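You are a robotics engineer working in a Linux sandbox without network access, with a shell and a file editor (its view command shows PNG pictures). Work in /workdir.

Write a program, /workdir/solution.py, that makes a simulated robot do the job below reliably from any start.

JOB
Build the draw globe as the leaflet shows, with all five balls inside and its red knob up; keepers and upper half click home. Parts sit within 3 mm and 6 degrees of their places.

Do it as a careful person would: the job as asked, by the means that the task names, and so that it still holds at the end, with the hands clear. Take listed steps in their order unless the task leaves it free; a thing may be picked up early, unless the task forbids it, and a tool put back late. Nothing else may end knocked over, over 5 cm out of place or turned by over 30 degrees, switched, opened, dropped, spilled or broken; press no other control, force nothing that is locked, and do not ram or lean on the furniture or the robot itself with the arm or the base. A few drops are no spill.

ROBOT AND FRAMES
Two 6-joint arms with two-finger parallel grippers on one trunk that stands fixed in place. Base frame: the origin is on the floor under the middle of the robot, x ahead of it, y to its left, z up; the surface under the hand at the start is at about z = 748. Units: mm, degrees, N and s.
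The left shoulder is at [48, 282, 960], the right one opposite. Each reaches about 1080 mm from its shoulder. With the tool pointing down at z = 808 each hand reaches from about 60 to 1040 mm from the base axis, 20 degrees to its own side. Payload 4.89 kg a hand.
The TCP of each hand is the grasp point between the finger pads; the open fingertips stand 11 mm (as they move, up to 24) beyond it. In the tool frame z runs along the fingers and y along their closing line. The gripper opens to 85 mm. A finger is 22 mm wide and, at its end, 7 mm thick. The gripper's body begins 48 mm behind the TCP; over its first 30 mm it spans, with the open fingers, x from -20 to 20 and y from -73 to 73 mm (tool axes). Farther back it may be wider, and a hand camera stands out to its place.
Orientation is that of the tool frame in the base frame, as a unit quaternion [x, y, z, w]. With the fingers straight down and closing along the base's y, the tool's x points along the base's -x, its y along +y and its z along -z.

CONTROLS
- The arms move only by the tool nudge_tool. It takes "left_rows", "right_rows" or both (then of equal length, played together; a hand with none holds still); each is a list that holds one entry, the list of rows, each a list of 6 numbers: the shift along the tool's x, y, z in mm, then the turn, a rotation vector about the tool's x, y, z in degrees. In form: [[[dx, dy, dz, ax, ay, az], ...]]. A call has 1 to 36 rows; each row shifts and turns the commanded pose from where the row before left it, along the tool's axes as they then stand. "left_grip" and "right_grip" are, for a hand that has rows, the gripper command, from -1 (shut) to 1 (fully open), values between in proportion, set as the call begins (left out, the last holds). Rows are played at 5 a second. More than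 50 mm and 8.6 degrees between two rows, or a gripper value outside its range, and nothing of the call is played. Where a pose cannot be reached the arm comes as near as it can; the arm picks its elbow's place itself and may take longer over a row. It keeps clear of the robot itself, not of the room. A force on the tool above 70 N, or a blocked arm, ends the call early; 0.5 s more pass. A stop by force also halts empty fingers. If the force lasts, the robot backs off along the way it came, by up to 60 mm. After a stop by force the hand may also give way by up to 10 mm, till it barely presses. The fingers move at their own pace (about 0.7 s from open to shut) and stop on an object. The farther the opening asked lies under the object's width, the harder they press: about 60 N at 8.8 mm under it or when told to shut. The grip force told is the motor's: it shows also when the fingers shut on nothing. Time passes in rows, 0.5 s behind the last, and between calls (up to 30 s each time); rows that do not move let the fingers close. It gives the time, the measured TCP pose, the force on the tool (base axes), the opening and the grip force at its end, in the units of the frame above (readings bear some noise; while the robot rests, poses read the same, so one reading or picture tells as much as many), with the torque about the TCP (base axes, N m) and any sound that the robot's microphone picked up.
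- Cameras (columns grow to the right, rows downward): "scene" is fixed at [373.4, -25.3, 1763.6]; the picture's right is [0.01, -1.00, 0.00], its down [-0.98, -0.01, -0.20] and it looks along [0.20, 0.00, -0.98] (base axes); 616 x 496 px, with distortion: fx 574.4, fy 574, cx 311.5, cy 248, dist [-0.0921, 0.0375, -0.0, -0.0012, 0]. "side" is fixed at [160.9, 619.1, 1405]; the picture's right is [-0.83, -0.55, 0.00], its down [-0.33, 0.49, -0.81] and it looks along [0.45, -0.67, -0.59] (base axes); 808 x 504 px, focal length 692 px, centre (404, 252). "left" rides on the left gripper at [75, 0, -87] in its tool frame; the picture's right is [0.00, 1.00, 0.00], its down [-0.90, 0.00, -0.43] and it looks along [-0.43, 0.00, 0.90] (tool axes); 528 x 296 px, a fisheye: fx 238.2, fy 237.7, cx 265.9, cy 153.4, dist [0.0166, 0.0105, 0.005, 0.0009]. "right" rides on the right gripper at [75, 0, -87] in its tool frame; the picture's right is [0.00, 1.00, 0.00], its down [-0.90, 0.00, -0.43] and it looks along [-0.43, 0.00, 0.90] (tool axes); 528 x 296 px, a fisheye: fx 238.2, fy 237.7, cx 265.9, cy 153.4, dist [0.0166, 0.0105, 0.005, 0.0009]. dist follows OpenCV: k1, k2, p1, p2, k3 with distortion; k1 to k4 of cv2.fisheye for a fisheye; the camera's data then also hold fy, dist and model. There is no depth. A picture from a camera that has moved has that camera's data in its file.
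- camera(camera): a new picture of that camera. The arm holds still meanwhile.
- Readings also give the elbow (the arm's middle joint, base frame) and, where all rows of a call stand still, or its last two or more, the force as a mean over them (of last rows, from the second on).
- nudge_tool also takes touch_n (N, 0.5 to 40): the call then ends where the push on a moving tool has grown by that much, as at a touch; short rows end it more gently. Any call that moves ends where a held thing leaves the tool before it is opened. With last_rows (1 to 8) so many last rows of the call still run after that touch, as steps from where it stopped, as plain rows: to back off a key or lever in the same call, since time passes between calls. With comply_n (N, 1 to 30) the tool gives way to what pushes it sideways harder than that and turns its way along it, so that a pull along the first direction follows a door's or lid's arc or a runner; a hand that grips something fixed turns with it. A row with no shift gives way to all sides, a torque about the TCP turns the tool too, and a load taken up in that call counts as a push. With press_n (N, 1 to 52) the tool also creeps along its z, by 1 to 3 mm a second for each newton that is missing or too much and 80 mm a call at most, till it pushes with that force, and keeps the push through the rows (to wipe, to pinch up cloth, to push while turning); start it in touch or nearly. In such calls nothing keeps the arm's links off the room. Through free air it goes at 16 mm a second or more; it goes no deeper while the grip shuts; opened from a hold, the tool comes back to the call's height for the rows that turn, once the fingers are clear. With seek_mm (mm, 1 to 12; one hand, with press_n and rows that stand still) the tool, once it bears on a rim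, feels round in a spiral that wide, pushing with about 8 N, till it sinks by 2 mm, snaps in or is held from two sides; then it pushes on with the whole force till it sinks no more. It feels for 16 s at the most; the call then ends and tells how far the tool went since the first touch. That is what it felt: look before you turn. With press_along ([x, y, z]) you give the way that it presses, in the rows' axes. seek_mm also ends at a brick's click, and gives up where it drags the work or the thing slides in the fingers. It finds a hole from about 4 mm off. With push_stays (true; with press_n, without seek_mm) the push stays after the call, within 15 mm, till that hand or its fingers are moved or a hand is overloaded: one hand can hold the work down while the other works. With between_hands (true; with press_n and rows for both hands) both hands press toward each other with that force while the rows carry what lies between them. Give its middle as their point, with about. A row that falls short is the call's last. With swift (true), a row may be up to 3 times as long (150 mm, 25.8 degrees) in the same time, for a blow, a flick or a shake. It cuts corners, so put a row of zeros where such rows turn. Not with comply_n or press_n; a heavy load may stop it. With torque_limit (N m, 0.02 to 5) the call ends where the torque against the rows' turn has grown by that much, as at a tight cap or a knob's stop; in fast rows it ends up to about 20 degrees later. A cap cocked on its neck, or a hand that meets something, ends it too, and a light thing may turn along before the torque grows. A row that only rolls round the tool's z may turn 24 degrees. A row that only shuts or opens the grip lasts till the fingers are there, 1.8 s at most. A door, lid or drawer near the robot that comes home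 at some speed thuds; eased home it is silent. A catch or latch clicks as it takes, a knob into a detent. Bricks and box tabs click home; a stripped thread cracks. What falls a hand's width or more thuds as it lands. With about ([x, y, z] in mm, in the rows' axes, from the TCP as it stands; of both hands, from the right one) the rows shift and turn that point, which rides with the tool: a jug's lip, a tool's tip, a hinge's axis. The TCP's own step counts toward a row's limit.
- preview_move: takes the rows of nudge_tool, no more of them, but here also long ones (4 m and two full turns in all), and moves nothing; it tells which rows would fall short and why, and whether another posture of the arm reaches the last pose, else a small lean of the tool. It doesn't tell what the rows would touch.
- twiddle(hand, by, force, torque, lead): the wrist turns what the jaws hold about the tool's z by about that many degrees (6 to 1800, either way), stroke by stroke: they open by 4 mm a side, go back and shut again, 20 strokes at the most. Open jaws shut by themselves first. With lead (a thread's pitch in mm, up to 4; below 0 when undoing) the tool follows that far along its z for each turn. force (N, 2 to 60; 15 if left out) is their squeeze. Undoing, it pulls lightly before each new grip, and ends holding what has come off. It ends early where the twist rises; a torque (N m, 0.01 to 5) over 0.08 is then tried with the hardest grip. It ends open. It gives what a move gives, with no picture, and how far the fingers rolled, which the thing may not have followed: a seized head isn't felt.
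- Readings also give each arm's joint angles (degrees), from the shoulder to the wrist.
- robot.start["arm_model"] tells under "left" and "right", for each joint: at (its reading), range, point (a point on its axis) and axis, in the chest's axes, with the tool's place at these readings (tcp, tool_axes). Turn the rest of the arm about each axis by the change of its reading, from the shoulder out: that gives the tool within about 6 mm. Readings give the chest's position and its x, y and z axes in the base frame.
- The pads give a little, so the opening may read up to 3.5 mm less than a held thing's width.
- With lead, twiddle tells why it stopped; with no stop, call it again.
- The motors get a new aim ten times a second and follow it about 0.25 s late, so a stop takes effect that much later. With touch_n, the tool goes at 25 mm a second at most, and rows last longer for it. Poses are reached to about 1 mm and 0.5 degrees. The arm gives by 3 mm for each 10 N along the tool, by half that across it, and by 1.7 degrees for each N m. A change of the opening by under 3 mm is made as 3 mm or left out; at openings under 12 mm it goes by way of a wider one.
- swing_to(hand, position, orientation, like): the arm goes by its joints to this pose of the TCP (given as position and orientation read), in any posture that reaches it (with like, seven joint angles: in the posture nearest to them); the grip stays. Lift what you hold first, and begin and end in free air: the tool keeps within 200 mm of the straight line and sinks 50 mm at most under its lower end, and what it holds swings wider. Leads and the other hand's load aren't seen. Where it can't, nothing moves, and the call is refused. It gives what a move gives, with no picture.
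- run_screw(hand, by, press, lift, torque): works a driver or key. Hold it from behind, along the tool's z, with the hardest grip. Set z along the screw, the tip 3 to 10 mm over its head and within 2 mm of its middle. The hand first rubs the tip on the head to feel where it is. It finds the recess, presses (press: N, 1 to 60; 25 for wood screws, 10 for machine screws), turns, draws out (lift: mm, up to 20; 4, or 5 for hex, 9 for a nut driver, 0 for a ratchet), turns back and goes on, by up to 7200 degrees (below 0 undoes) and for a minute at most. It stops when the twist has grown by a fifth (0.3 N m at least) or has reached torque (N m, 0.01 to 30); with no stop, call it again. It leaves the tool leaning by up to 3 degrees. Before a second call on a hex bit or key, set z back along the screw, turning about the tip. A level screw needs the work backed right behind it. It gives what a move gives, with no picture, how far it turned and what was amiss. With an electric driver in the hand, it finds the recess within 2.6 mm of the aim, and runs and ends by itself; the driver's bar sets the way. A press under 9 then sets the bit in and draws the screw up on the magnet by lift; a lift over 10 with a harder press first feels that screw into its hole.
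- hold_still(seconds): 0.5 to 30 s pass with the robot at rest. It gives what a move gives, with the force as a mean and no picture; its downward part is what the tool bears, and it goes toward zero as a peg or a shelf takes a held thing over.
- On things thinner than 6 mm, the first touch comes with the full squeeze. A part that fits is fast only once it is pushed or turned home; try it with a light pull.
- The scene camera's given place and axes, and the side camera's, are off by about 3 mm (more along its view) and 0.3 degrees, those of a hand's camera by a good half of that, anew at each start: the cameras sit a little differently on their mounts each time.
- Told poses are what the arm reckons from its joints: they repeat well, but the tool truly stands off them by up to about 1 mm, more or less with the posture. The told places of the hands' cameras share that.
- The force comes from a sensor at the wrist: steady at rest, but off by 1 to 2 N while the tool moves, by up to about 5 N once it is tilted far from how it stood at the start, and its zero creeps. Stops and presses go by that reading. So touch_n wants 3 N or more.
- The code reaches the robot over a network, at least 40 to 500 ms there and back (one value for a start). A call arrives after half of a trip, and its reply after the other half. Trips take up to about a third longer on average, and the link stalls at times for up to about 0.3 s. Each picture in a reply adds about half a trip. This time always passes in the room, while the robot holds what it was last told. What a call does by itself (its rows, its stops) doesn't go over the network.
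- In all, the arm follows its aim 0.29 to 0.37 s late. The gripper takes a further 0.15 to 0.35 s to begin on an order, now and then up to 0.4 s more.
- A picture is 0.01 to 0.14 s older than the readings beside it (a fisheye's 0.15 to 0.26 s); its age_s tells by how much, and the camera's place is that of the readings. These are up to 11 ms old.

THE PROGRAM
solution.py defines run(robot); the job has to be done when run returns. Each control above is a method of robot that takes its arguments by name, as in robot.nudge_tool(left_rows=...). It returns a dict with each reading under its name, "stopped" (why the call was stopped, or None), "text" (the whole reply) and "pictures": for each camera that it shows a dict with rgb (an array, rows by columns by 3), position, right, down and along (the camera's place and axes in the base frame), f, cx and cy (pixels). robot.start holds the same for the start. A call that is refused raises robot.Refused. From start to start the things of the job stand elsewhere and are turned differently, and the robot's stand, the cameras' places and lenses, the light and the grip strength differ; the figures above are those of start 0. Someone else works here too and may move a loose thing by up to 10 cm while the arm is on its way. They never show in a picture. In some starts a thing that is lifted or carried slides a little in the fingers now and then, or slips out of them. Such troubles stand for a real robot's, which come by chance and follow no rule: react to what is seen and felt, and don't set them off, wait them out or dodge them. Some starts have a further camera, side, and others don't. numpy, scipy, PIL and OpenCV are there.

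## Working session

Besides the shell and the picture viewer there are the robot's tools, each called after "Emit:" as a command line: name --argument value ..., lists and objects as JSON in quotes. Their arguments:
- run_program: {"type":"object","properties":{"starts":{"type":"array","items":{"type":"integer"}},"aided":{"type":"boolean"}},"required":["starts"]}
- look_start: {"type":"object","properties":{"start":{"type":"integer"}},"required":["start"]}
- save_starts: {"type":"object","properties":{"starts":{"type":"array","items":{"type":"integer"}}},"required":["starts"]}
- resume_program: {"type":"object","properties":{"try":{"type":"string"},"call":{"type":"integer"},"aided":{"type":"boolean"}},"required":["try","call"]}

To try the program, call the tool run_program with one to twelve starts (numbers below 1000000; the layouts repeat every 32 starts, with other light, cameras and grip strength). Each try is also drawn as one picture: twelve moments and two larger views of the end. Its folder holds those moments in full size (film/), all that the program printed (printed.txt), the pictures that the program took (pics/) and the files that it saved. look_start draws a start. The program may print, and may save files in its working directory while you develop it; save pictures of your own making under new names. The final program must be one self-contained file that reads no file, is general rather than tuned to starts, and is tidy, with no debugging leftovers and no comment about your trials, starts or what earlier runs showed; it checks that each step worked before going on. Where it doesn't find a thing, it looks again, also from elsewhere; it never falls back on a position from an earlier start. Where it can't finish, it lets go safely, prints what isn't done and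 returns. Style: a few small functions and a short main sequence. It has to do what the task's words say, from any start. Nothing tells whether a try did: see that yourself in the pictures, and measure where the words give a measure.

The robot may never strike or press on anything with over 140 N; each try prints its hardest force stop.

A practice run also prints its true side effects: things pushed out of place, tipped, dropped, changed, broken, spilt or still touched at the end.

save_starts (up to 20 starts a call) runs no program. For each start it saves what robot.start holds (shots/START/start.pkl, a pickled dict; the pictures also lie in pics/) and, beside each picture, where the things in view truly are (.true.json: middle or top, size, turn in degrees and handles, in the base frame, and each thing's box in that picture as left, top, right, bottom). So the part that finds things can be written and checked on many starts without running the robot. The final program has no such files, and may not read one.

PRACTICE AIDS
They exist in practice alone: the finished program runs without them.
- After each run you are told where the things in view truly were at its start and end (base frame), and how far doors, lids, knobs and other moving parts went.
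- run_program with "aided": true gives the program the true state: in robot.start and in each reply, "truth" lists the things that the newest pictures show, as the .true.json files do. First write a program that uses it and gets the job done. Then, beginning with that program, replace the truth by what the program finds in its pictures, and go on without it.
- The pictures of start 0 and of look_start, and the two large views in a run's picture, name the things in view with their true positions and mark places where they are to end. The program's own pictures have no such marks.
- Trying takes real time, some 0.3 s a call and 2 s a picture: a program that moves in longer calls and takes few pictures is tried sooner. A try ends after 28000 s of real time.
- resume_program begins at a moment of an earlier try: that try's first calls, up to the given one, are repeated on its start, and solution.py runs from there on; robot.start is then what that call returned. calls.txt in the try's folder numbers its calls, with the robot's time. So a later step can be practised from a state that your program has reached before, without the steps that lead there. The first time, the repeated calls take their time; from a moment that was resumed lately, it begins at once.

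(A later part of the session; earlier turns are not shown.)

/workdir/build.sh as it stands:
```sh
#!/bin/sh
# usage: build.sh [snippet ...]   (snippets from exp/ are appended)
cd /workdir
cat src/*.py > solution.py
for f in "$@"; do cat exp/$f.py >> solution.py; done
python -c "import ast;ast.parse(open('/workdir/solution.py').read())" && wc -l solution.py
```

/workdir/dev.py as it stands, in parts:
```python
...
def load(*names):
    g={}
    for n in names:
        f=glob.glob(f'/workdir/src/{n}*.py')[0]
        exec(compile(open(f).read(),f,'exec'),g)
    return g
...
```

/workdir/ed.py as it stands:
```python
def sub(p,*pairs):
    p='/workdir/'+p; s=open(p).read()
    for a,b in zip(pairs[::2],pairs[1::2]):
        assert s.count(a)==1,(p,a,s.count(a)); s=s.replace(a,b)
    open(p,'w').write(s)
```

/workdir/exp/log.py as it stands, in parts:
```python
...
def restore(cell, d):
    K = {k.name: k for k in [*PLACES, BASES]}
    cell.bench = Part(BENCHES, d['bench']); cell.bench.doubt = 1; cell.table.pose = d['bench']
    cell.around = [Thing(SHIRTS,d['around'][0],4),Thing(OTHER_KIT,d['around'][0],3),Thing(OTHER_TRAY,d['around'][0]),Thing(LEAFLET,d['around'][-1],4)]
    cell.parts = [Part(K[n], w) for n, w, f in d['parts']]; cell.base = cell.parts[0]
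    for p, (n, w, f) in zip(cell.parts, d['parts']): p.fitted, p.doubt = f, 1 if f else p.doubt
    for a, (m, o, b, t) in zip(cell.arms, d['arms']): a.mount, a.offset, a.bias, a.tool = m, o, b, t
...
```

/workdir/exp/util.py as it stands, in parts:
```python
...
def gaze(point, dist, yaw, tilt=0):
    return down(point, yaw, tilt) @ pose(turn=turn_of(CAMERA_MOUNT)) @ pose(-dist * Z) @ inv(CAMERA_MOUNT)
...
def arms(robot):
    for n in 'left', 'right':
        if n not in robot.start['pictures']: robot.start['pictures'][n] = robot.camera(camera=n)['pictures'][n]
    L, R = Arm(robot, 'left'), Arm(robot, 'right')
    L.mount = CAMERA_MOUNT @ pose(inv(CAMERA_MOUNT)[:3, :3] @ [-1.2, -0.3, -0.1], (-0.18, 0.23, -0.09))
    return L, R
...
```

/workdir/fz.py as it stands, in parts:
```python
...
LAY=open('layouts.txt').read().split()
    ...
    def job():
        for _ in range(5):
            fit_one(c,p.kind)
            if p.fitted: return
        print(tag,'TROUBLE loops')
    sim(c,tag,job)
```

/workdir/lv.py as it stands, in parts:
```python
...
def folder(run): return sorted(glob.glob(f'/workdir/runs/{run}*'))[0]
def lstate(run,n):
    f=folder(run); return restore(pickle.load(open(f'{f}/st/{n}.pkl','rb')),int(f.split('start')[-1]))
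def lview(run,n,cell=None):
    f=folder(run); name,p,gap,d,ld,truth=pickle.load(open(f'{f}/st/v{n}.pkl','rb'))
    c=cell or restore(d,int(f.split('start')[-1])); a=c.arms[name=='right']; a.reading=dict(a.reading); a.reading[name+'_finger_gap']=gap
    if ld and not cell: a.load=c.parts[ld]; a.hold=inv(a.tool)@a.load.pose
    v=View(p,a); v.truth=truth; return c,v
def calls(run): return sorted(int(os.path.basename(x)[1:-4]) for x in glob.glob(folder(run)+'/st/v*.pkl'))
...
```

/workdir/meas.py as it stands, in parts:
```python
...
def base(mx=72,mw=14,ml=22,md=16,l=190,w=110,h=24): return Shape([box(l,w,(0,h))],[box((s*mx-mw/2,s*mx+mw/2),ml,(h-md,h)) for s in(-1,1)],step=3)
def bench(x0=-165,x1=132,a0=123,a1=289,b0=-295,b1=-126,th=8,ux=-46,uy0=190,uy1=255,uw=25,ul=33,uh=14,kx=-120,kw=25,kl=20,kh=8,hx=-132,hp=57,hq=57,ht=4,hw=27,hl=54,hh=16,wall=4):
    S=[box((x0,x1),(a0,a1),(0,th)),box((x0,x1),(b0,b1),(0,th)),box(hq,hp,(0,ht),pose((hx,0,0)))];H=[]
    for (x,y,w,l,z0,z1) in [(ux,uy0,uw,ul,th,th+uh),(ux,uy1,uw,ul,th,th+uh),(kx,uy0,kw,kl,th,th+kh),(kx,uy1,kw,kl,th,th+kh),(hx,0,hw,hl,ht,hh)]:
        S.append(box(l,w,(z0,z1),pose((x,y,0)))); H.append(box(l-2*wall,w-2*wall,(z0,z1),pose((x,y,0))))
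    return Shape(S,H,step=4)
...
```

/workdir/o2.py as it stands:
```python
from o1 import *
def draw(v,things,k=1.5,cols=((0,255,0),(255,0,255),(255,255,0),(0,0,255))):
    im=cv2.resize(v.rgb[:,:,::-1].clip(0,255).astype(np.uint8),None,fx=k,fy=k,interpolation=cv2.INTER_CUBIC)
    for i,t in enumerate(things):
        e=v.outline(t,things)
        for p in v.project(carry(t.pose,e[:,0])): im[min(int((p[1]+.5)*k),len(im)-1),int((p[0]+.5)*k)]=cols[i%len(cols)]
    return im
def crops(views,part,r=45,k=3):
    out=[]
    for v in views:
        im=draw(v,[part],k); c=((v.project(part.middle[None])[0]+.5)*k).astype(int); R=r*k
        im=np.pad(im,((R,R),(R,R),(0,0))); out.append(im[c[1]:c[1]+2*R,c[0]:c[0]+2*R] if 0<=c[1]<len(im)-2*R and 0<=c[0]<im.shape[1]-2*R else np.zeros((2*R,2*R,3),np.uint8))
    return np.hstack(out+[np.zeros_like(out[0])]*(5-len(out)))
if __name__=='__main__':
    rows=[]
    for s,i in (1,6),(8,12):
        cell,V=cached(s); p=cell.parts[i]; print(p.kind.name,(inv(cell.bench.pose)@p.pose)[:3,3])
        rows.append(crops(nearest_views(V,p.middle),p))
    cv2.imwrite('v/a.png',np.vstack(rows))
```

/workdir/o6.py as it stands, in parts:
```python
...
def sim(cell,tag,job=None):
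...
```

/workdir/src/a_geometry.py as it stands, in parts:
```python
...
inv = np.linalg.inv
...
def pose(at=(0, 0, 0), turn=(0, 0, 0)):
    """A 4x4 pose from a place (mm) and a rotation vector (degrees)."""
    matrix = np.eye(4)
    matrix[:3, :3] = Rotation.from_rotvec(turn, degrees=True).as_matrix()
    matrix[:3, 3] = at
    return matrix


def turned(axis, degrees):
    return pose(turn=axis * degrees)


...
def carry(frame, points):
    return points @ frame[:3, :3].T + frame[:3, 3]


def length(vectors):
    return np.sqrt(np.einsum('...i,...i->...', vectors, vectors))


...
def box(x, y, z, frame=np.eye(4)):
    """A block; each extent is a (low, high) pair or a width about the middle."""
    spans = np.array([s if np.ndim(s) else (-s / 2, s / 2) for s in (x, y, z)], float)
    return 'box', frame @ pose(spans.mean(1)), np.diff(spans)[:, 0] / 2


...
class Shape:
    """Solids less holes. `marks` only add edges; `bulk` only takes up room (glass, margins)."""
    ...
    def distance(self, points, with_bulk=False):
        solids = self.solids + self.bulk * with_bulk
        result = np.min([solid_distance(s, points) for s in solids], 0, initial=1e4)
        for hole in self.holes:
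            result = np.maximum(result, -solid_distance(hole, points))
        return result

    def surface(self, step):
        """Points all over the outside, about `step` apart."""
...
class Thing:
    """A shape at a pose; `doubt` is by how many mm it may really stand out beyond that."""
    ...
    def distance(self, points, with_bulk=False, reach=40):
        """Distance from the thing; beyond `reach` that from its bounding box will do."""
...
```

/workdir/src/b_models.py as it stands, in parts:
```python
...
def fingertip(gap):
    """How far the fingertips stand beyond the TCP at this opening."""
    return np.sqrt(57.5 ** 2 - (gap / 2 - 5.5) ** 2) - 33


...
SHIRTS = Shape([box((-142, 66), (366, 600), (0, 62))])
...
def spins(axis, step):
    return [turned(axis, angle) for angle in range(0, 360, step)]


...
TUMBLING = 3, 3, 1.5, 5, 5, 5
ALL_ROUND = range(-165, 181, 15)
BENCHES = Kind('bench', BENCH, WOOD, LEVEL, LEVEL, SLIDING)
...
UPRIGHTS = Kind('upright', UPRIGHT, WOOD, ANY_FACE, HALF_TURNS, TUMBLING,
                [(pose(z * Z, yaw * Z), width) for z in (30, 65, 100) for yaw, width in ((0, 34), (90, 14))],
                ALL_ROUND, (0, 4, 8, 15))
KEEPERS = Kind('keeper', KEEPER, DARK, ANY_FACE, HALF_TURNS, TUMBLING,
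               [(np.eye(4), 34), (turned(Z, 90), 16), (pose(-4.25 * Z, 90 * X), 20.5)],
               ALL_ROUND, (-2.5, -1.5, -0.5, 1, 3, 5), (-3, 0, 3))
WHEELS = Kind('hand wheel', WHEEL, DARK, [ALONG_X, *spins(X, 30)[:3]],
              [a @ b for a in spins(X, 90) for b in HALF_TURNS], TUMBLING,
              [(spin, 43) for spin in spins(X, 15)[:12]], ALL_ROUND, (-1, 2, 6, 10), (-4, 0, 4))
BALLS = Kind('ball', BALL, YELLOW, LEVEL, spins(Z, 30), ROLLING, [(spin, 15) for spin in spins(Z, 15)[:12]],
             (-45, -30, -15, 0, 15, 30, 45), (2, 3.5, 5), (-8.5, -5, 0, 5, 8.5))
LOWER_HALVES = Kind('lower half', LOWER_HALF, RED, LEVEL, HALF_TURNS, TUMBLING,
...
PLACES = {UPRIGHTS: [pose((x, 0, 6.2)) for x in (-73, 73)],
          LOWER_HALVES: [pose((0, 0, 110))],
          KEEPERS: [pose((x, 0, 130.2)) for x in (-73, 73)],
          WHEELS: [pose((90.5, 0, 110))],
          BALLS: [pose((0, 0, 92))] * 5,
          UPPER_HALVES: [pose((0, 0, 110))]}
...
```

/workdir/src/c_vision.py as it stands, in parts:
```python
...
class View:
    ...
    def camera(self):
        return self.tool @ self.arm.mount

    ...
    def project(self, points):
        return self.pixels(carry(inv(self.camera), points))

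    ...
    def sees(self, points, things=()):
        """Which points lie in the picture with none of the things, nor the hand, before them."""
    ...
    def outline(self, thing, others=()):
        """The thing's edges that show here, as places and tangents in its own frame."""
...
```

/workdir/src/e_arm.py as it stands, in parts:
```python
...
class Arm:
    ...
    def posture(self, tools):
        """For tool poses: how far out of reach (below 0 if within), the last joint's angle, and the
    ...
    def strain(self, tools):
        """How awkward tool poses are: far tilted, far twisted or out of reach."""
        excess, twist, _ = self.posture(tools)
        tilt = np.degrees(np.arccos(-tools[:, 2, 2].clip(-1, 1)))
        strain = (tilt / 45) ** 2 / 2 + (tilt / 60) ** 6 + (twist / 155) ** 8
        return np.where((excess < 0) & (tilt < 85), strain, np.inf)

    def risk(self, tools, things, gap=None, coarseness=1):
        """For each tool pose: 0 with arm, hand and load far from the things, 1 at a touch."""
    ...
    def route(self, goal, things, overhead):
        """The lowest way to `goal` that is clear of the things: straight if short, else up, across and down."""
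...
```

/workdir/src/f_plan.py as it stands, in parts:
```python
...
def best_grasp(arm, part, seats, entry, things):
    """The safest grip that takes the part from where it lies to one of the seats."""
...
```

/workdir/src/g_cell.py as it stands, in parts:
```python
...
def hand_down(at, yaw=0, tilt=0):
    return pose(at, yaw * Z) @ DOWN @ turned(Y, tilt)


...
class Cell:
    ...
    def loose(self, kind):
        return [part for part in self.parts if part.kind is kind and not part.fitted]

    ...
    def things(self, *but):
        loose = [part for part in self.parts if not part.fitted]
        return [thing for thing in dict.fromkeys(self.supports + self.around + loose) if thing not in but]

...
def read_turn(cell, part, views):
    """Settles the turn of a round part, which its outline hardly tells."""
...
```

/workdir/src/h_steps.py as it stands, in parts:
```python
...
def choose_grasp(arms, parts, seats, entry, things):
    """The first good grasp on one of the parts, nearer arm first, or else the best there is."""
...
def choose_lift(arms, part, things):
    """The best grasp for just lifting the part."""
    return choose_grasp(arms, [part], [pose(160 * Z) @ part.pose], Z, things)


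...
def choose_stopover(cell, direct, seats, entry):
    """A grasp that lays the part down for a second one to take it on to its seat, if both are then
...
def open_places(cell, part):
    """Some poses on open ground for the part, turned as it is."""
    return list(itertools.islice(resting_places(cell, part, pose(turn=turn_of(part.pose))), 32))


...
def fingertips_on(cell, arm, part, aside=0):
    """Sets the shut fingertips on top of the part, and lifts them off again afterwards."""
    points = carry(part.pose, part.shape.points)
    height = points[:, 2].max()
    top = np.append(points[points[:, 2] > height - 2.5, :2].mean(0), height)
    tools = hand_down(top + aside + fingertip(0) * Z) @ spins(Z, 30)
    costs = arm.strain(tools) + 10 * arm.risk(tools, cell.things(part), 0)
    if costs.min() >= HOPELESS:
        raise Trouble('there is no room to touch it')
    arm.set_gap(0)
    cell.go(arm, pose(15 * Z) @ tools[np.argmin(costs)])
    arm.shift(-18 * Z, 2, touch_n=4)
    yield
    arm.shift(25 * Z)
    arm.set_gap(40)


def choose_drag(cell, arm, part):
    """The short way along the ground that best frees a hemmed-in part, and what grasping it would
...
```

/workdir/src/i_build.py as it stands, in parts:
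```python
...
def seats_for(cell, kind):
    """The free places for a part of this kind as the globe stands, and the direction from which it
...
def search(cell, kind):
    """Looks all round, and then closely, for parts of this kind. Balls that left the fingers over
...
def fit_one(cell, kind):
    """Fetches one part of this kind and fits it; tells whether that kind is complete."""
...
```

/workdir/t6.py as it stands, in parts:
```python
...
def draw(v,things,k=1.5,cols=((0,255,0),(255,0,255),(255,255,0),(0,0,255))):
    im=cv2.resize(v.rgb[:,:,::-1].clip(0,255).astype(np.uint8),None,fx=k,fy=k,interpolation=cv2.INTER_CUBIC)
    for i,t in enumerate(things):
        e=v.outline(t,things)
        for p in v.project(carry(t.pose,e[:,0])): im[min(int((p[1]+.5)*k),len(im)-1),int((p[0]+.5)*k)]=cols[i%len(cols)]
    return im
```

```bash
cd /workdir && cat > r9.py <<'E'
from lv import *
run='026_start116'; ims=[]
cell=lstate(run,54) if os.path.exists(folder(run)+'/st/54.pkl') else lview(run,calls(run)[25])[0]
new=Thing(Shape([box((-157,82),(383,580),(0,62))]),cell.bench.pose); old=Thing(SHIRTS,cell.bench.pose)
c=[]
for n in calls(run):
    _,v=lview(run,n,cell); p=carry(cell.bench.pose,np.array([[-40,400,30.]]))
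    if v.sees(p)[0]: c.append((length(v.project(p)[0]-(266,110)),n))
for _,n in sorted(c)[:4]:
    _,v=lview(run,n,cell); im=draw(v,[],1.4)
    for t,col in (old,(0,0,255)),(new,(0,255,0)):
        for p in v.project(carry(t.pose,v.outline(t)[:,0])): cv2.circle(im,(int(p[0]*1.4),int(p[1]*1.4)),1,col,-1)
    ims.append(im)
cv2.imwrite('v/a.png',np.vstack([np.hstack(ims[:2]),np.hstack(ims[2:])]))
E
python r9.py
```

```text
(no output)
```

View /workdir/v/a.png

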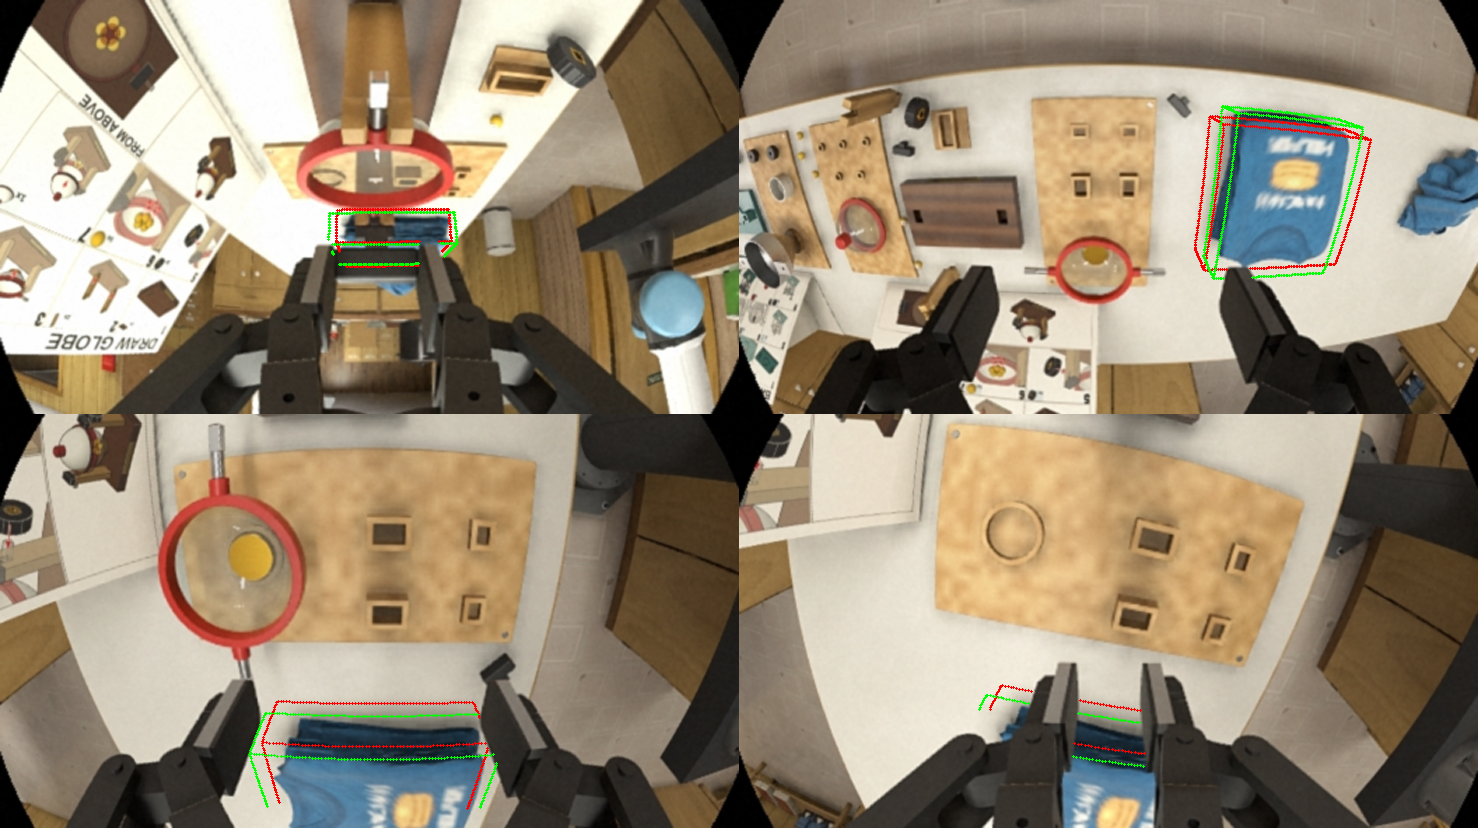

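```bash
cd /workdir && cat > r10.py <<'E'
from lv import *
np.set_printoptions(precision=1,suppress=True,linewidth=200)
for lay in open('layouts.txt').read().split()+['026_start122:40']:
    try: c=lstate(*lay.split(':'))
    except Exception as e: print(lay,e); continue
    for p in c.parts:
        q=carry(inv(c.bench.pose)@p.pose,p.shape.surface(2)); low=q[q[:,2]<62]
        if len(low) and low[:,1].max()>345: print(lay,p.kind.name,'up',p.pose[2,:3],'ymax below 62:',low[low[:,1].argmax()],'overall',q[q[:,1].argmax()])
E
python r10.py; grep -n "SHIRTS" src/*.py | cut -c1-150
```

```text
019_start1:40 upright up [0.7 0.4 0.6] ymax below 62: [-145.5  396.1   61.9] overall [-146.3  400.9   65.4]
020_start35:63 upright up [ 0. -0.  1.] ymax below 62: [-40.2 345.5  18. ] overall [-40.2 345.5  18. ]
021_start36:40 upright up [ 0. -0.  1.] ymax below 62: [-134.3  348.6   18. ] overall [-134.3  348.6   18. ]
018_start5:40 hand wheel up [-0.   1.  -0.1] ymax below 62: [-49.9 346.1  21.9] overall [-49.9 346.1  21.9]
020_start43:40 keeper up [-1. -0. -0.] ymax below 62: [-56.8 354.7   1.3] overall [-56.8 354.7   1.3]
019_start14:40 upright up [-0.8  0.   0.6] ymax below 62: [-55.3 386.7  61.8] overall [-55.4 393.3  66.3]
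021_start54:40 upright up [ 0. -0.  1.] ymax below 62: [-134.1  345.9   61.9] overall [-134.1  345.9  117.8]
022_start58:40 upright up [0.1 0.8 0.6] ymax below 62: [-73.4 389.8  61.3] overall [-73.4 397.7  67.4]
022_start60:65 upright up [ 0. -0.  1.] ymax below 62: [-25.1 345.8  18. ] overall [-25.1 345.8  18. ]
022_start61:40 keeper up [-1. -0. -0.] ymax below 62: [ 19.7 346.   16. ] overall [ 19.7 346.   16. ]
026_start122:40 upright up [ 0.  -0.8  0.6] ymax below 62: [-83.5 389.3  61.3] overall [-83.5 397.2  67.4]
src/b_models.py:79:SHIRTS = Shape([box((-142, 66), (366, 600), (0, 62))])
src/d_find.py:83:        fits, taken = [], [Thing(thing.shape.filled, thing.pose) for thing in known if thing.shape is not SHIRTS]
src/g_cell.py:75:        backdrop = [thing for thing in self.things(self.table, *but) if thing.shape is not SHIRTS]
src/g_cell.py:122:            cell.around = [Thing(SHIRTS, bench.pose, 4), Thing(OTHER_KIT, bench.pose, 3), Thing(OTHER_TRAY, bench.pose),
```

```bash
cd /workdir && cat > r9.py <<'E'
from lv import *
run='026_start116'; ims=[]
cell=lview(run,calls(run)[25])[0]
c=[]
for n in calls(run):
    _,v=lview(run,n,cell); p=carry(cell.bench.pose,np.array([[-10,-420,30.]]))
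    if v.sees(p)[0]: c.append((length(v.project(p)[0]-(266,110))+length(v.camera[:3,3]-p[0])/3,n,v.project(p)[0]))
for _,n,ctr in sorted(c,key=lambda c:c[0])[:2]:
    _,v=lview(run,n,cell); k=2.4; im=draw(v,[],k)
    for t,col in zip(cell.around[1:3],((0,0,255),(0,255,0))):
        for p in v.project(carry(t.pose,v.outline(t)[:,0])): cv2.circle(im,(int(p[0]*k),int(p[1]*k)),1,col,-1)
    x=int(np.clip(ctr[0]*k-350,0,im.shape[1]-700)); ims.append(im[:520,x:x+700])
cv2.imwrite('v/a.png',np.hstack(ims))
E
python r9.py
```

```text
(no output)
```

View /workdir/v/a.png

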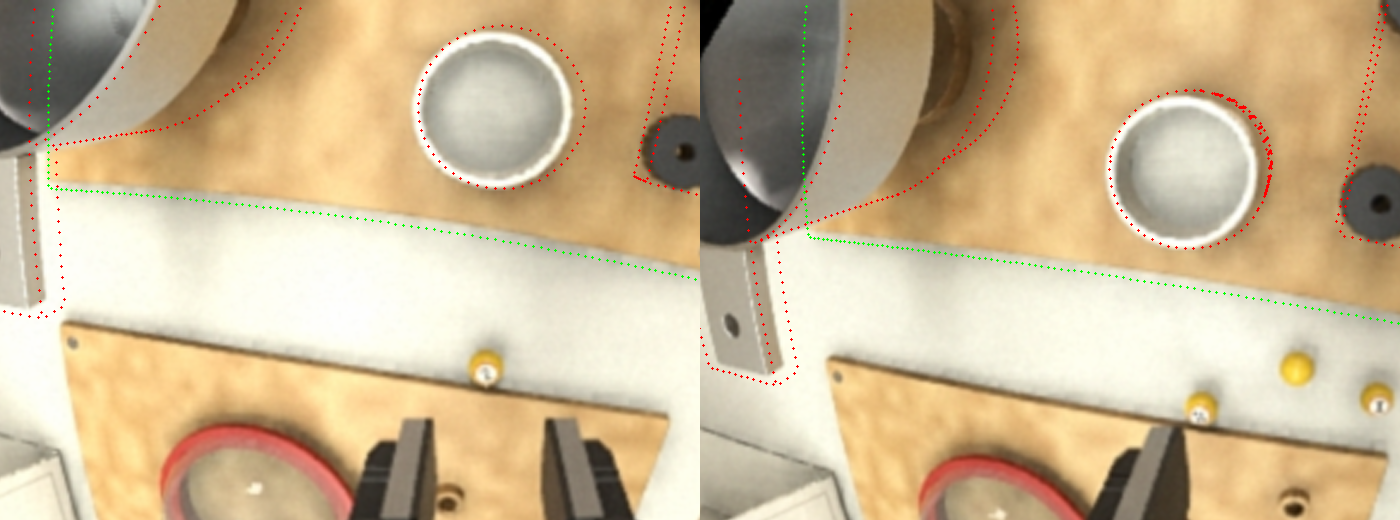

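```bash
cd /workdir && python - <<'E'
from ed import sub
sub('src/b_models.py','box((-142, 66), (366, 600), (0, 62))','box((-148, 72), (387, 580), (0, 62))')
E
./build.sh; cat > fs.py <<'E'
"""fs.py SEED... : planner fuzz, a part right beside the shirts"""
from fz import *
def case2(seed):
    rng=np.random.default_rng(seed); lay=LAY[rng.integers(32)]; c=lstate(*lay.split(':')); K=list(PLACES)
    kind=K[[0,2,2,3,4,2][seed%6]]
    for k in K[:K.index(kind)]:
        for p,pl in zip(c.loose(k),PLACES[k]): p.pose=c.base.pose@pl; p.fitted=True
    ps=c.loose(kind); p=ps.pop(rng.integers(len(ps))); places=list(rng.permutation(PLACES[kind]))
    for q in ps: q.pose=c.base.pose@places.pop(); q.fitted=True
    th=c.things(p)
    while True:
        rest=turned(Z,rng.uniform(0,360))@{UPRIGHTS:np.eye(4),KEEPERS:turned(Y,90),WHEELS:np.eye(4),BALLS:np.eye(4)}[kind]; q=carry(rest,p.shape.points); gap=rng.uniform(1,15)
        T=c.bench.pose@pose((rng.uniform(-140,60),386-gap-q[:,1].max(),-q[:,2].min()))@rest
        if distance(th,carry(T,p.shape.points)+Z,True).min()>0: break
    p.pose=T
    if kind is BALLS: read_turn(c,p,[])
    return c,p,f'{seed} {lay} {kind.name} gap {gap:.0f}'
ORIG=dict(g)
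for seed in map(int,sys.argv[1:]):
    g.update(ORIG); c,p,tag=case2(seed)
    def job():
        for _ in range(5):
            fit_one(c,p.kind)
            if p.fitted: return
        print(tag,'TROUBLE loops')
    sim(c,tag,job)
E
(timeout 560 python fs.py $(seq 0 2 35) > /tmp/a.txt 2>&1 &  timeout 560 python fs.py $(seq 1 2 35) > /tmp/b.txt 2>&1; wait); cat /tmp/a.txt /tmp/b.txt | grep -v stopover | cut -c1-150
```

```text
1742 solution.py
0 022_start59:40 upright gap 1 done 223 8 1s
2 022_start58:40 keeper gap 2 done 239 8 2s
4 021_start55:40 ball gap 6 done 204 6 1s
6 019_start14:40 upright gap 6 done 196 8 0s
8 021_start55:40 keeper gap 12 done 357 13 8s
10 020_start56:40 ball gap 8 done 192 6 1s
12 021_start51:40 upright gap 4 done 220 8 0s
14 021_start36:40 keeper gap 13 done 211 8 1s
16 018_start17:40 ball gap 13 done 171 6 1s
18 022_start60:65 upright gap 2 done 190 8 0s
20 022_start60:65 keeper gap 8 done 364 13 25s
22 020_start56:40 ball gap 7 done 193 6 1s
24 020_start44:40 upright gap 8 done 201 8 0s
26 022_start59:40 keeper gap 11 done 410 13 5s
28 018_start21:40 ball gap 2 done 176 6 1s
30 020_start35:63 upright gap 9 done 229 8 0s
32 022_start60:65 keeper gap 6 done 351 13 7s
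34 022_start66:40 ball gap 8 done 170 6 1s
1 020_start47:40 keeper gap 14 done 410 13 13s
3 022_start57:40 hand wheel gap 12 done 272 8 3s
5 018_start21:40 keeper gap 5 done 332 13 6s
7 022_start62:40 keeper gap 4 done 224 8 1s
9 021_start45:40 hand wheel gap 9 done 245 8 2s
11 021_start36:40 keeper gap 1 TROUBLE there is no room to grasp it ['fit_one', 'fetch', 'pick', 'pick_up', 'reach_for']
11 021_start36:40 keeper gap 1 done 75 3 3s
13 022_start60:65 keeper gap 5 done 203 8 1s
15 022_start61:40 hand wheel gap 6 done 449 16 15s
17 021_start55:40 keeper gap 6 done 337 13 9s
19 022_start82:40 keeper gap 2 done 377 13 38s
21 019_start9:40 hand wheel gap 11 done 247 8 2s
23 019_start1:40 keeper gap 3 done 460 16 9s
25 021_start48:40 keeper gap 6 done 334 13 4s
27 019_start0:40 hand wheel gap 3 done 259 8 2s
29 022_start61:40 keeper gap 5 done 372 13 29s
31 018_start17:40 keeper gap 8 done 213 8 1s
33 022_start60:65 hand wheel gap 14 TROUBLE the right arm has no clear way ['fetch', 'inspect', 'look_at', 'go', 'route']
33 022_start60:65 hand wheel gap 14 done 13 0 2s
35 020_start35:63 keeper gap 14 done 361 13 6s
```

```bash
cd /workdir && cat > r11.py <<'E'
import sys; sys.argv=sys.argv[:1]
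from fs import *
c,p,tag=case2(33); print(tag,p.middle,c.bench.pose[:3,3],c.base.pose[:3,3])
seats,entry=seats_for(c,p.kind)
for a in c.arms:
    gr=best_grasp(a,p,seats,entry,c.things(p)); print(a.name,gr.cost,gr.grip is not None and (p.pose@gr.grip)[:3,2], 'lift',choose_lift([a],p,c.things()).cost)
a=c.arms[1]
spin, tilt, back = np.array(list(itertools.product(range(-90, 91, 15), (0, -15, 15), (0, 30, 60, 100)))).T
for yaw in (-100,0,100):
    tools = np.array([gaze(p.middle, *choice) for choice in zip(240 + back, yaw + spin, tilt)])
    s=a.strain(tools); r=a.risk(tools,c.things()+[c.overhead]); i=np.argmin(s+30*r+(spin/45)**2); print(yaw,np.isfinite(s).sum(),s[i],r[i],tools[i][:3,3],spin[i],a.posture(tools[i][None])[0])
    try: a.route(tools[i],c.things(),c.overhead); print('ok')
    except Trouble as t: print(t)
E
python r11.py
```

```text
33 022_start60:65 hand wheel gap 14 [599.9 428.6 761.6] [690.1  79.6 740. ] [689.2  79.1 740. ]
left 9.557559752680532 [ 0.   0.5 -0.8] lift 3.7492517866439625
right 5.624498956027645 [ 0.4  0.4 -0.8] lift 4.261980952488424
-100 0 inf 6.259234242846226 [627.8 423.7 891.2] -90 [0.2]
the right arm has no clear way
0 19 0.055824172367355804 3.4777433911310125e-31 [478.3 396.  955.5] 15 [-0.]
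ok
100 19 0.05622566430602769 1.949679615419196e-19 [621.7 304.7 955.5] 0 [-0.]
ok
```

```bash
cd /workdir && python - <<'E'
from ed import sub
sub('src/g_cell.py','itertools.product(range(-90, 91, 15), (0, -15, 15)','itertools.product(range(-165, 181, 15), (0, -15, 15)'.replace('range(-165, 181, 15)','ALL_ROUND'),
 'Thing(SHIRTS, bench.pose, 4)','Thing(SHIRTS, bench.pose, 2)')
sub('lv.py',"Thing(SHIRTS,d['around'][0],4)","Thing(SHIRTS,d['around'][0],2)")
sub('exp/log.py',"Thing(SHIRTS,d['around'][0],4)","Thing(SHIRTS,d['around'][0],2)")
E
./build.sh; (timeout 560 python fs.py 11 33 $(seq 36 2 95) > /tmp/a.txt 2>&1 &  timeout 560 python fs.py $(seq 37 2 85) > /tmp/b.txt 2>&1; wait); cat /tmp/a.txt /tmp/b.txt | grep -c done;  cat /tmp/a.txt /tmp/b.txt | grep "TROUBLE\|unreach\|Error" | cut -c1-170
```

```text
1742 solution.py
57
11 021_start36:40 keeper gap 1 TROUBLE there is no room to grasp it ['fit_one', 'fetch', 'pick', 'pick_up', 'reach_for']
83 021_start55:40 keeper gap 5 TROUBLE there is no room to grasp it ['fit_one', 'fetch', 'pick', 'pick_up', 'reach_for']
```

```bash
cd /workdir; cat > r11.py <<'E'
import sys; sys.argv=sys.argv[:1]
from fs import *
for seed in 11,83:
    c,p,tag=case2(seed); B=inv(c.bench.pose); print(tag,carry(B,p.middle),'axes y',(B@p.pose)[:3,1],'z',(B@p.pose)[:3,2])
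    print([ (q.kind.name,carry(B,q.middle).round()) for q in c.parts if q is not p and length(q.middle-p.middle)<130])
    seats,entry=seats_for(c,p.kind)
    for a in c.arms: print(a.name,best_grasp(a,p,seats,entry,c.things(p)).cost,'lift',choose_lift([a],p,c.things()).cost,'drag',choose_drag(c,a,p))
    d=choose_grasp(c.arms,[p],seats,entry,c.things()); print('stop',choose_stopover(c,d,seats,entry).cost,'aside',choose_grasp(c.arms,[p],open_places(c,p),Z,c.things()).cost)
E
python r11.py
```

```text
11 021_start36:40 keeper gap 1 [-107.   369.9    8. ] axes y [ 0.6 -0.8  0. ] z [-0.8 -0.6  0. ]
[]
left 22 lift 22 drag (np.float64(3.4721746109647738), array([ -0. , -17.1,   0. ]))
right 22 lift 22 drag (np.float64(4.326756044732196), array([-15.9, -15.8,  -0. ]))
stop 22 aside 22
83 021_start55:40 keeper gap 5 [-68.5 367.7   8. ] axes y [ 0.7 -0.7  0. ] z [-0.7 -0.7  0. ]
[]
left 22 lift 22 drag (np.float64(3.9535262683975056), array([ -0. , -17.1,  -0. ]))
right 22 lift 22 drag (np.float64(5.2150745400289225), array([ -0. , -22.5,  -0. ]))
stop 22 aside 22
```

```bash
cd /workdir && python - <<'E'
from ed import sub
sub('src/h_steps.py','''    tools = hand_down(top + aside + fingertip(0) * Z) @ spins(Z, 30)
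    costs = arm.strain(tools) + 10 * arm.risk(tools, cell.things(part), 0)
''','''    touches = np.array([spin @ pose(offset * X) for spin in spins(Z, 30) for offset in (0, -8, 8)])
    tools = hand_down(top + aside + fingertip(0) * Z) @ touches
    costs = arm.strain(tools) + 10 * arm.risk(tools, cell.things(part), 0) + length(touches[:, :3, 3]) / 2
''')
E
./build.sh; (timeout 560 python fs.py 11 83 $(seq 96 2 150) > /tmp/a.txt 2>&1 &  timeout 560 python fs.py $(seq 97 2 145) > /tmp/b.txt 2>&1; wait); cat /tmp/a.txt /tmp/b.txt | grep -c done;  cat /tmp/a.txt /tmp/b.txt | grep "TROUBLE\|unreach\|Error\|^11 \|^83 " | cut -c1-170
```

```text
1743 solution.py
55
11 021_start36:40 keeper gap 1 done 332 11 3s
83 021_start55:40 keeper gap 5 done 319 11 3s
```

```bash
cd /workdir && (timeout 570 python fz.py $(seq 1000 2 1200) > /tmp/a.txt 2>&1 &  timeout 570 python fz.py $(seq 1001 2 1201) > /tmp/b.txt 2>&1; wait); cat /tmp/a.txt /tmp/b.txt | grep -c done;  cat /tmp/a.txt /tmp/b.txt | grep "TROUBLE\|unreach\|Error" | cut -c1-190
```

```text
105
1006 021_start48:40 keeper drop [-30. -53.   8.] up[-1.  0.  0.] TROUBLE there is no room to grasp it ['fit_one', 'fetch', 'pick', 'pick_up', 'reach_for']
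1020 022_start59:40 hand wheel drop [-15.  38.  46.] up[0.  0.5 0.9] TROUBLE there is no room to grasp it ['fit_one', 'fetch', 'pick', 'pick_up', 'reach_for']
1047 021_start36:40 hand wheel drop [-84.  27.  22.] up[0.  0.5 0.9] TROUBLE there is no room to grasp it ['fit_one', 'fetch', 'pick', 'pick_up', 'reach_for']
1075 022_start60:65 ball drop [-20.  -5.  32.] up[0. 0. 1.] TROUBLE there is no room to grasp it ['fit_one', 'fetch', 'pick', 'pick_up', 'reach_for']
1081 022_start82:40 keeper drop [ 60. -39.  34.] up[0. 0. 1.] TROUBLE there is no room to grasp it ['fit_one', 'fetch', 'pick', 'pick_up', 'reach_for']
1097 022_start66:40 keeper drop [  8. -26.  34.] up[ 0.  0. -1.] TROUBLE there is no room to grasp it ['fit_one', 'fetch', 'pick', 'pick_up', 'reach_for']
1101 020_start38:40 ball drop [ 36. -54.  31.] up[0. 0. 1.] TROUBLE there is no room to grasp it ['fit_one', 'fetch', 'pick', 'pick_up', 'reach_for']
1109 021_start51:40 keeper drop [ -7. -47.  34.] up[0. 0. 1.] TROUBLE there is no room to grasp it ['fit_one', 'fetch', 'pick', 'pick_up', 'reach_for']
1143 019_start9:40 ball drop [ -28. -111.    7.] up[0. 0. 1.] TROUBLE there is no room to grasp it ['fit_one', 'fetch', 'pick', 'pick_up', 'reach_for']
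1155 020_start43:40 keeper drop [-16.  10.  32.] up[-1.  0.  0.] TROUBLE there is no room to grasp it ['fit_one', 'fetch', 'pick', 'pick_up', 'reach_for']
1165 021_start54:40 ball drop [ 7. -4. 32.] up[0. 0. 1.] TROUBLE there is no room to grasp it ['fit_one', 'fetch', 'pick', 'pick_up', 'reach_for']
1167 019_start14:40 ball drop [-37. -39.  32.] up[0. 0. 1.] TROUBLE there is no room to grasp it ['fit_one', 'fetch', 'pick', 'pick_up', 'reach_for']
```

```bash
cd /workdir && cat > r12.py <<'E'
import glob,re,pickle,numpy as np,os
np.set_printoptions(precision=0,suppress=True,linewidth=200)
for f in sorted(glob.glob('runs/02[0-6]_*/log.txt')):
    L=open(f).read().splitlines(); d=os.path.dirname(f)
    for i,l in enumerate(L):
        if 'TROUBLE it slipped' not in l: continue
        n=int(l[1:].split()[0]); kind=[x for x in L[:i] if '== ' in x][-1].split('== ')[1].split(' (')[0]
        pk=[x for x in L[:i] if ' pick ' in x][-1]; nx=[x for x in L[i:] if ' pick ' in x][:1]
        g=lambda x:re.search(r'at \[([^]]*)\]',x).group(1)
        try:
            s=pickle.load(open(f'{d}/st/t{n}.pkl','rb')); a=s['arms']['right' in pk][3]; tool=(np.linalg.inv(s['bench'])@a)[:3,3]
        except Exception: tool=None
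        print(d[5:],kind,'from',np.array(g(pk).split(),float),'tool',tool,'next',nx and np.array(g(nx[0]).split(),float), re.findall(r"'(\w+)'",l)[-3:-1])
E
python r12.py
```

```text
Traceback (most recent call last):
  File "/workdir/r12.py", line 13, in <module>
    print(d[5:],kind,'from',np.array(g(pk).split(),float),'tool',tool,'next',nx and np.array(g(nx[0]).split(),float), re.findall(r"'(\w+)'",l)[-3:-1])
                                                                                             ~^^^^^^^
  File "/workdir/r12.py", line 9, in <lambda>
    g=lambda x:re.search(r'at \[([^]]*)\]',x).group(1)
               ^^^^^^^^^^^^^^^^^^^^^^^^^^^^^^^^^^^^
AttributeError: 'NoneType' object has no attribute 'group'
```

```bash
cd /workdir && sed -i "s/if ' pick ' in x/if ' pick ' in x and ' at \[' in x/g" r12.py && python r12.py
```

```text
020_start45 keeper from [-75. -25.   8.] tool [-90. -55. 163.] next [] ['lay_down', 'go']
021_start34 hand wheel from [-182.   91.   22.] tool [   0. -121.  130.] next [   2. -145.   22.] ['insert', 'go']
021_start36 ball from [  97. -312.   11.] tool [  93. -294.  163.] next [ -23. -258.   16.] ['insert', 'go']
021_start48 ball from [-116.  -62.   11.] tool [-117.  -63.  140.] next [-118.  -62.   11.] ['insert', 'go']
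021_start51 upright from [-95. 319.   0.] tool [-95. 320. 265.] next [-182.  153.    0.] ['insert', 'go']
022_start57 lower half from [ 64. 208.  64.] tool [ 24. 170. 239.] next [] ['insert', 'go']
022_start59 keeper from [-94. -82.   8.] tool [ -99. -162.  160.] next [-84. -42.  15.] ['lay_down', 'go']
022_start82 upright from [-100.  182.    8.] tool [-84. 162. 237.] next [-97.  99.   9.] ['insert', 'go']
024_start100 ball from [ -86. -181.   16.] tool [ -90. -180.  143.] next [-162.  -95.    8.] ['insert', 'go']
024_start104 upright from [-95.  75.   0.] tool [-95.  76. 203.] next [-111.   63.   17.] ['insert', 'go']
024_start109 keeper from [-151. -200.   16.] tool [-136. -203.  128.] next [-148. -200.   14.] ['insert', 'go']
024_start96 upright from [-23. 280.   8.] tool [-38. 116. 278.] next [-101. -109.    0.] ['insert', 'go']
025_start106 lower half from [ 65. 208.  65.] tool [ 18. 191. 121.] next [ 84. 214.  67.] ['shift', 'move']
025_start110 upright from [-71. 292.   6.] tool [-71. 322.  80.] next [-70. 292.   6.] ['shift', 'move']
026_start114 keeper from [116. 101.   8.] tool [ 30. 145.  60.] next [ 61. 167.  16.] ['lower_onto', 'move']
026_start114 hand wheel from [ -4. 133.  30.] tool [ 56.  48. 151.] next [66. 12. 32.] ['insert', 'go']
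026_start122 lower half from [ 66. 208.  66.] tool [ 28. 174. 121.] next [ 66. 207.  66.] ['shift', 'move']
026_start98 ball from [  46. -310.    8.] tool [  46. -307.  179.] next [ -31. -319.    8.] ['insert', 'go']
```

```bash
cd /workdir && cp src/b_models.py /tmp/b_models.keep && python - <<'E'
from ed import sub
sub('src/b_models.py','(-45, -30, -15, 0, 15, 30, 45), (2, 3.5, 5)','range(-75, 76, 15), (2, 3.5, 5)')
E
./build.sh; (V=1 timeout 500 python fz.py 1075 1101 1143 > /tmp/a.txt 2>&1 &  V=1 timeout 500 python fz.py 1165 1167 > /tmp/b.txt 2>&1; wait); cat /tmp/a.txt /tmp/b.txt | cut -c1-170
```

```text
1743 solution.py
   pick ball left 12.5 15 [-20.2  -5.5  31.5] [ 0. -0.  1.]
1075 022_start60:65 ball drop [-20.  -5.  32.] up[0. 0. 1.]   stopover ball
   pick ball right 0.9 15 [ -80.  -330.     7.5] [ 0. -0.  1.]
1075 022_start60:65 ball drop [-20.  -5.  32.] up[0. 0. 1.] done 365 11 146s
   pick ball left 22 None [ 35.7 -54.5  31.5] [ 0. -0.  1.]
1101 020_start38:40 ball drop [ 36. -54.  31.] up[0. 0. 1.] TROUBLE there is no room to grasp it ['fit_one', 'fetch', 'pick', 'pick_up', 'reach_for']
1101 020_start38:40 ball drop [ 36. -54.  31.] up[0. 0. 1.] done 82 3 86s
   pick ball right 22 None [ -27.9 -110.9    7.5] [ 0. -0.  1.]
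1143 019_start9:40 ball drop [ -28. -111.    7.] up[0. 0. 1.] TROUBLE there is no room to grasp it ['fit_one', 'fetch', 'pick', 'pick_up', 'reach_for']
1143 019_start9:40 ball drop [ -28. -111.    7.] up[0. 0. 1.] done 60 3 31s
   pick ball left 22 None [ 6.8 -4.3 31.5] [0. 0. 1.]
1165 021_start54:40 ball drop [ 7. -4. 32.] up[0. 0. 1.] TROUBLE there is no room to grasp it ['fit_one', 'fetch', 'pick', 'pick_up', 'reach_for']
1165 021_start54:40 ball drop [ 7. -4. 32.] up[0. 0. 1.] done 79 3 112s
   pick ball left 22 None [-37.1 -39.4  31.5] [0. 0. 1.]
1167 019_start14:40 ball drop [-37. -39.  32.] up[0. 0. 1.] TROUBLE there is no room to grasp it ['fit_one', 'fetch', 'pick', 'pick_up', 'reach_for']
1167 019_start14:40 ball drop [-37. -39.  32.] up[0. 0. 1.] done 81 3 111s
```

```bash
cd /workdir && cp /tmp/b_models.keep src/b_models.py && ./build.sh && diff final_v1.py solution.py; L=($(cat layouts.txt)); (timeout 570 python o6.py ${L[@]:0:16} > /tmp/a.txt 2>&1 &  timeout 570 python o6.py ${L[@]:16:16} > /tmp/b.txt 2>&1; wait); cat /tmp/a.txt /tmp/b.txt | grep -c done;  cat /tmp/a.txt /tmp/b.txt | grep "TROUBLE\|unreach\|Error" | cut -c1-190; tail -qn1 /tmp/a.txt /tmp/b.txt
```

```text
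1743 solution.py
273c273
< SHIRTS = Shape([box((-142, 66), (366, 600), (0, 62))])
---
> SHIRTS = Shape([box((-148, 72), (387, 580), (0, 62))])
1128c1128
<         spin, tilt, back = np.array(list(itertools.product(range(-90, 91, 15), (0, -15, 15), (0, 30, 60, 100)))).T
---
>         spin, tilt, back = np.array(list(itertools.product(ALL_ROUND, (0, -15, 15), (0, 30, 60, 100)))).T
1153c1153
<             cell.around = [Thing(SHIRTS, bench.pose, 4), Thing(OTHER_KIT, bench.pose, 3), Thing(OTHER_TRAY, bench.pose),
---
>             cell.around = [Thing(SHIRTS, bench.pose, 2), Thing(OTHER_KIT, bench.pose, 3), Thing(OTHER_TRAY, bench.pose),
1451,1452c1451,1453
<     tools = hand_down(top + aside + fingertip(0) * Z) @ spins(Z, 30)
<     costs = arm.strain(tools) + 10 * arm.risk(tools, cell.things(part), 0)
---
>     touches = np.array([spin @ pose(offset * X) for spin in spins(Z, 30) for offset in (0, -8, 8)])
>     tools = hand_down(top + aside + fingertip(0) * Z) @ touches
>     costs = arm.strain(tools) + 10 * arm.risk(tools, cell.things(part), 0) + length(touches[:, :3, 3]) / 2
25
020_start44:40 done 2473 118 35s
022_start59:40 done 2651 123 64s
```

```bash
cd /workdir && R=($(for l in $(cat layouts.txt); do grep -q "^$l done" /tmp/a.txt /tmp/b.txt || echo $l; done)); echo ${R[@]}; (timeout 570 python o6.py ${R[@]:0:3} > /tmp/c.txt 2>&1 &  timeout 570 python o6.py ${R[@]:3:4} > /tmp/d.txt 2>&1; wait); cat /tmp/c.txt /tmp/d.txt | grep -v stopover | cut -c1-150; cp solution.py final_v2.py; awk 'length>120' solution.py | wc -l
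```

```text
021_start45:40 019_start14:40 020_start47:40 022_start60:65 022_start61:40 022_start62:40 022_start63:40
021_start45:40 done 2923 128 86s
019_start14:40 done 2710 123 29s
020_start47:40 done 2845 128 54s
022_start60:65 done 2502 118 64s
022_start61:40 done 2774 128 33s
022_start62:40 done 2650 123 35s
022_start63:40 done 2741 123 27s
0
```

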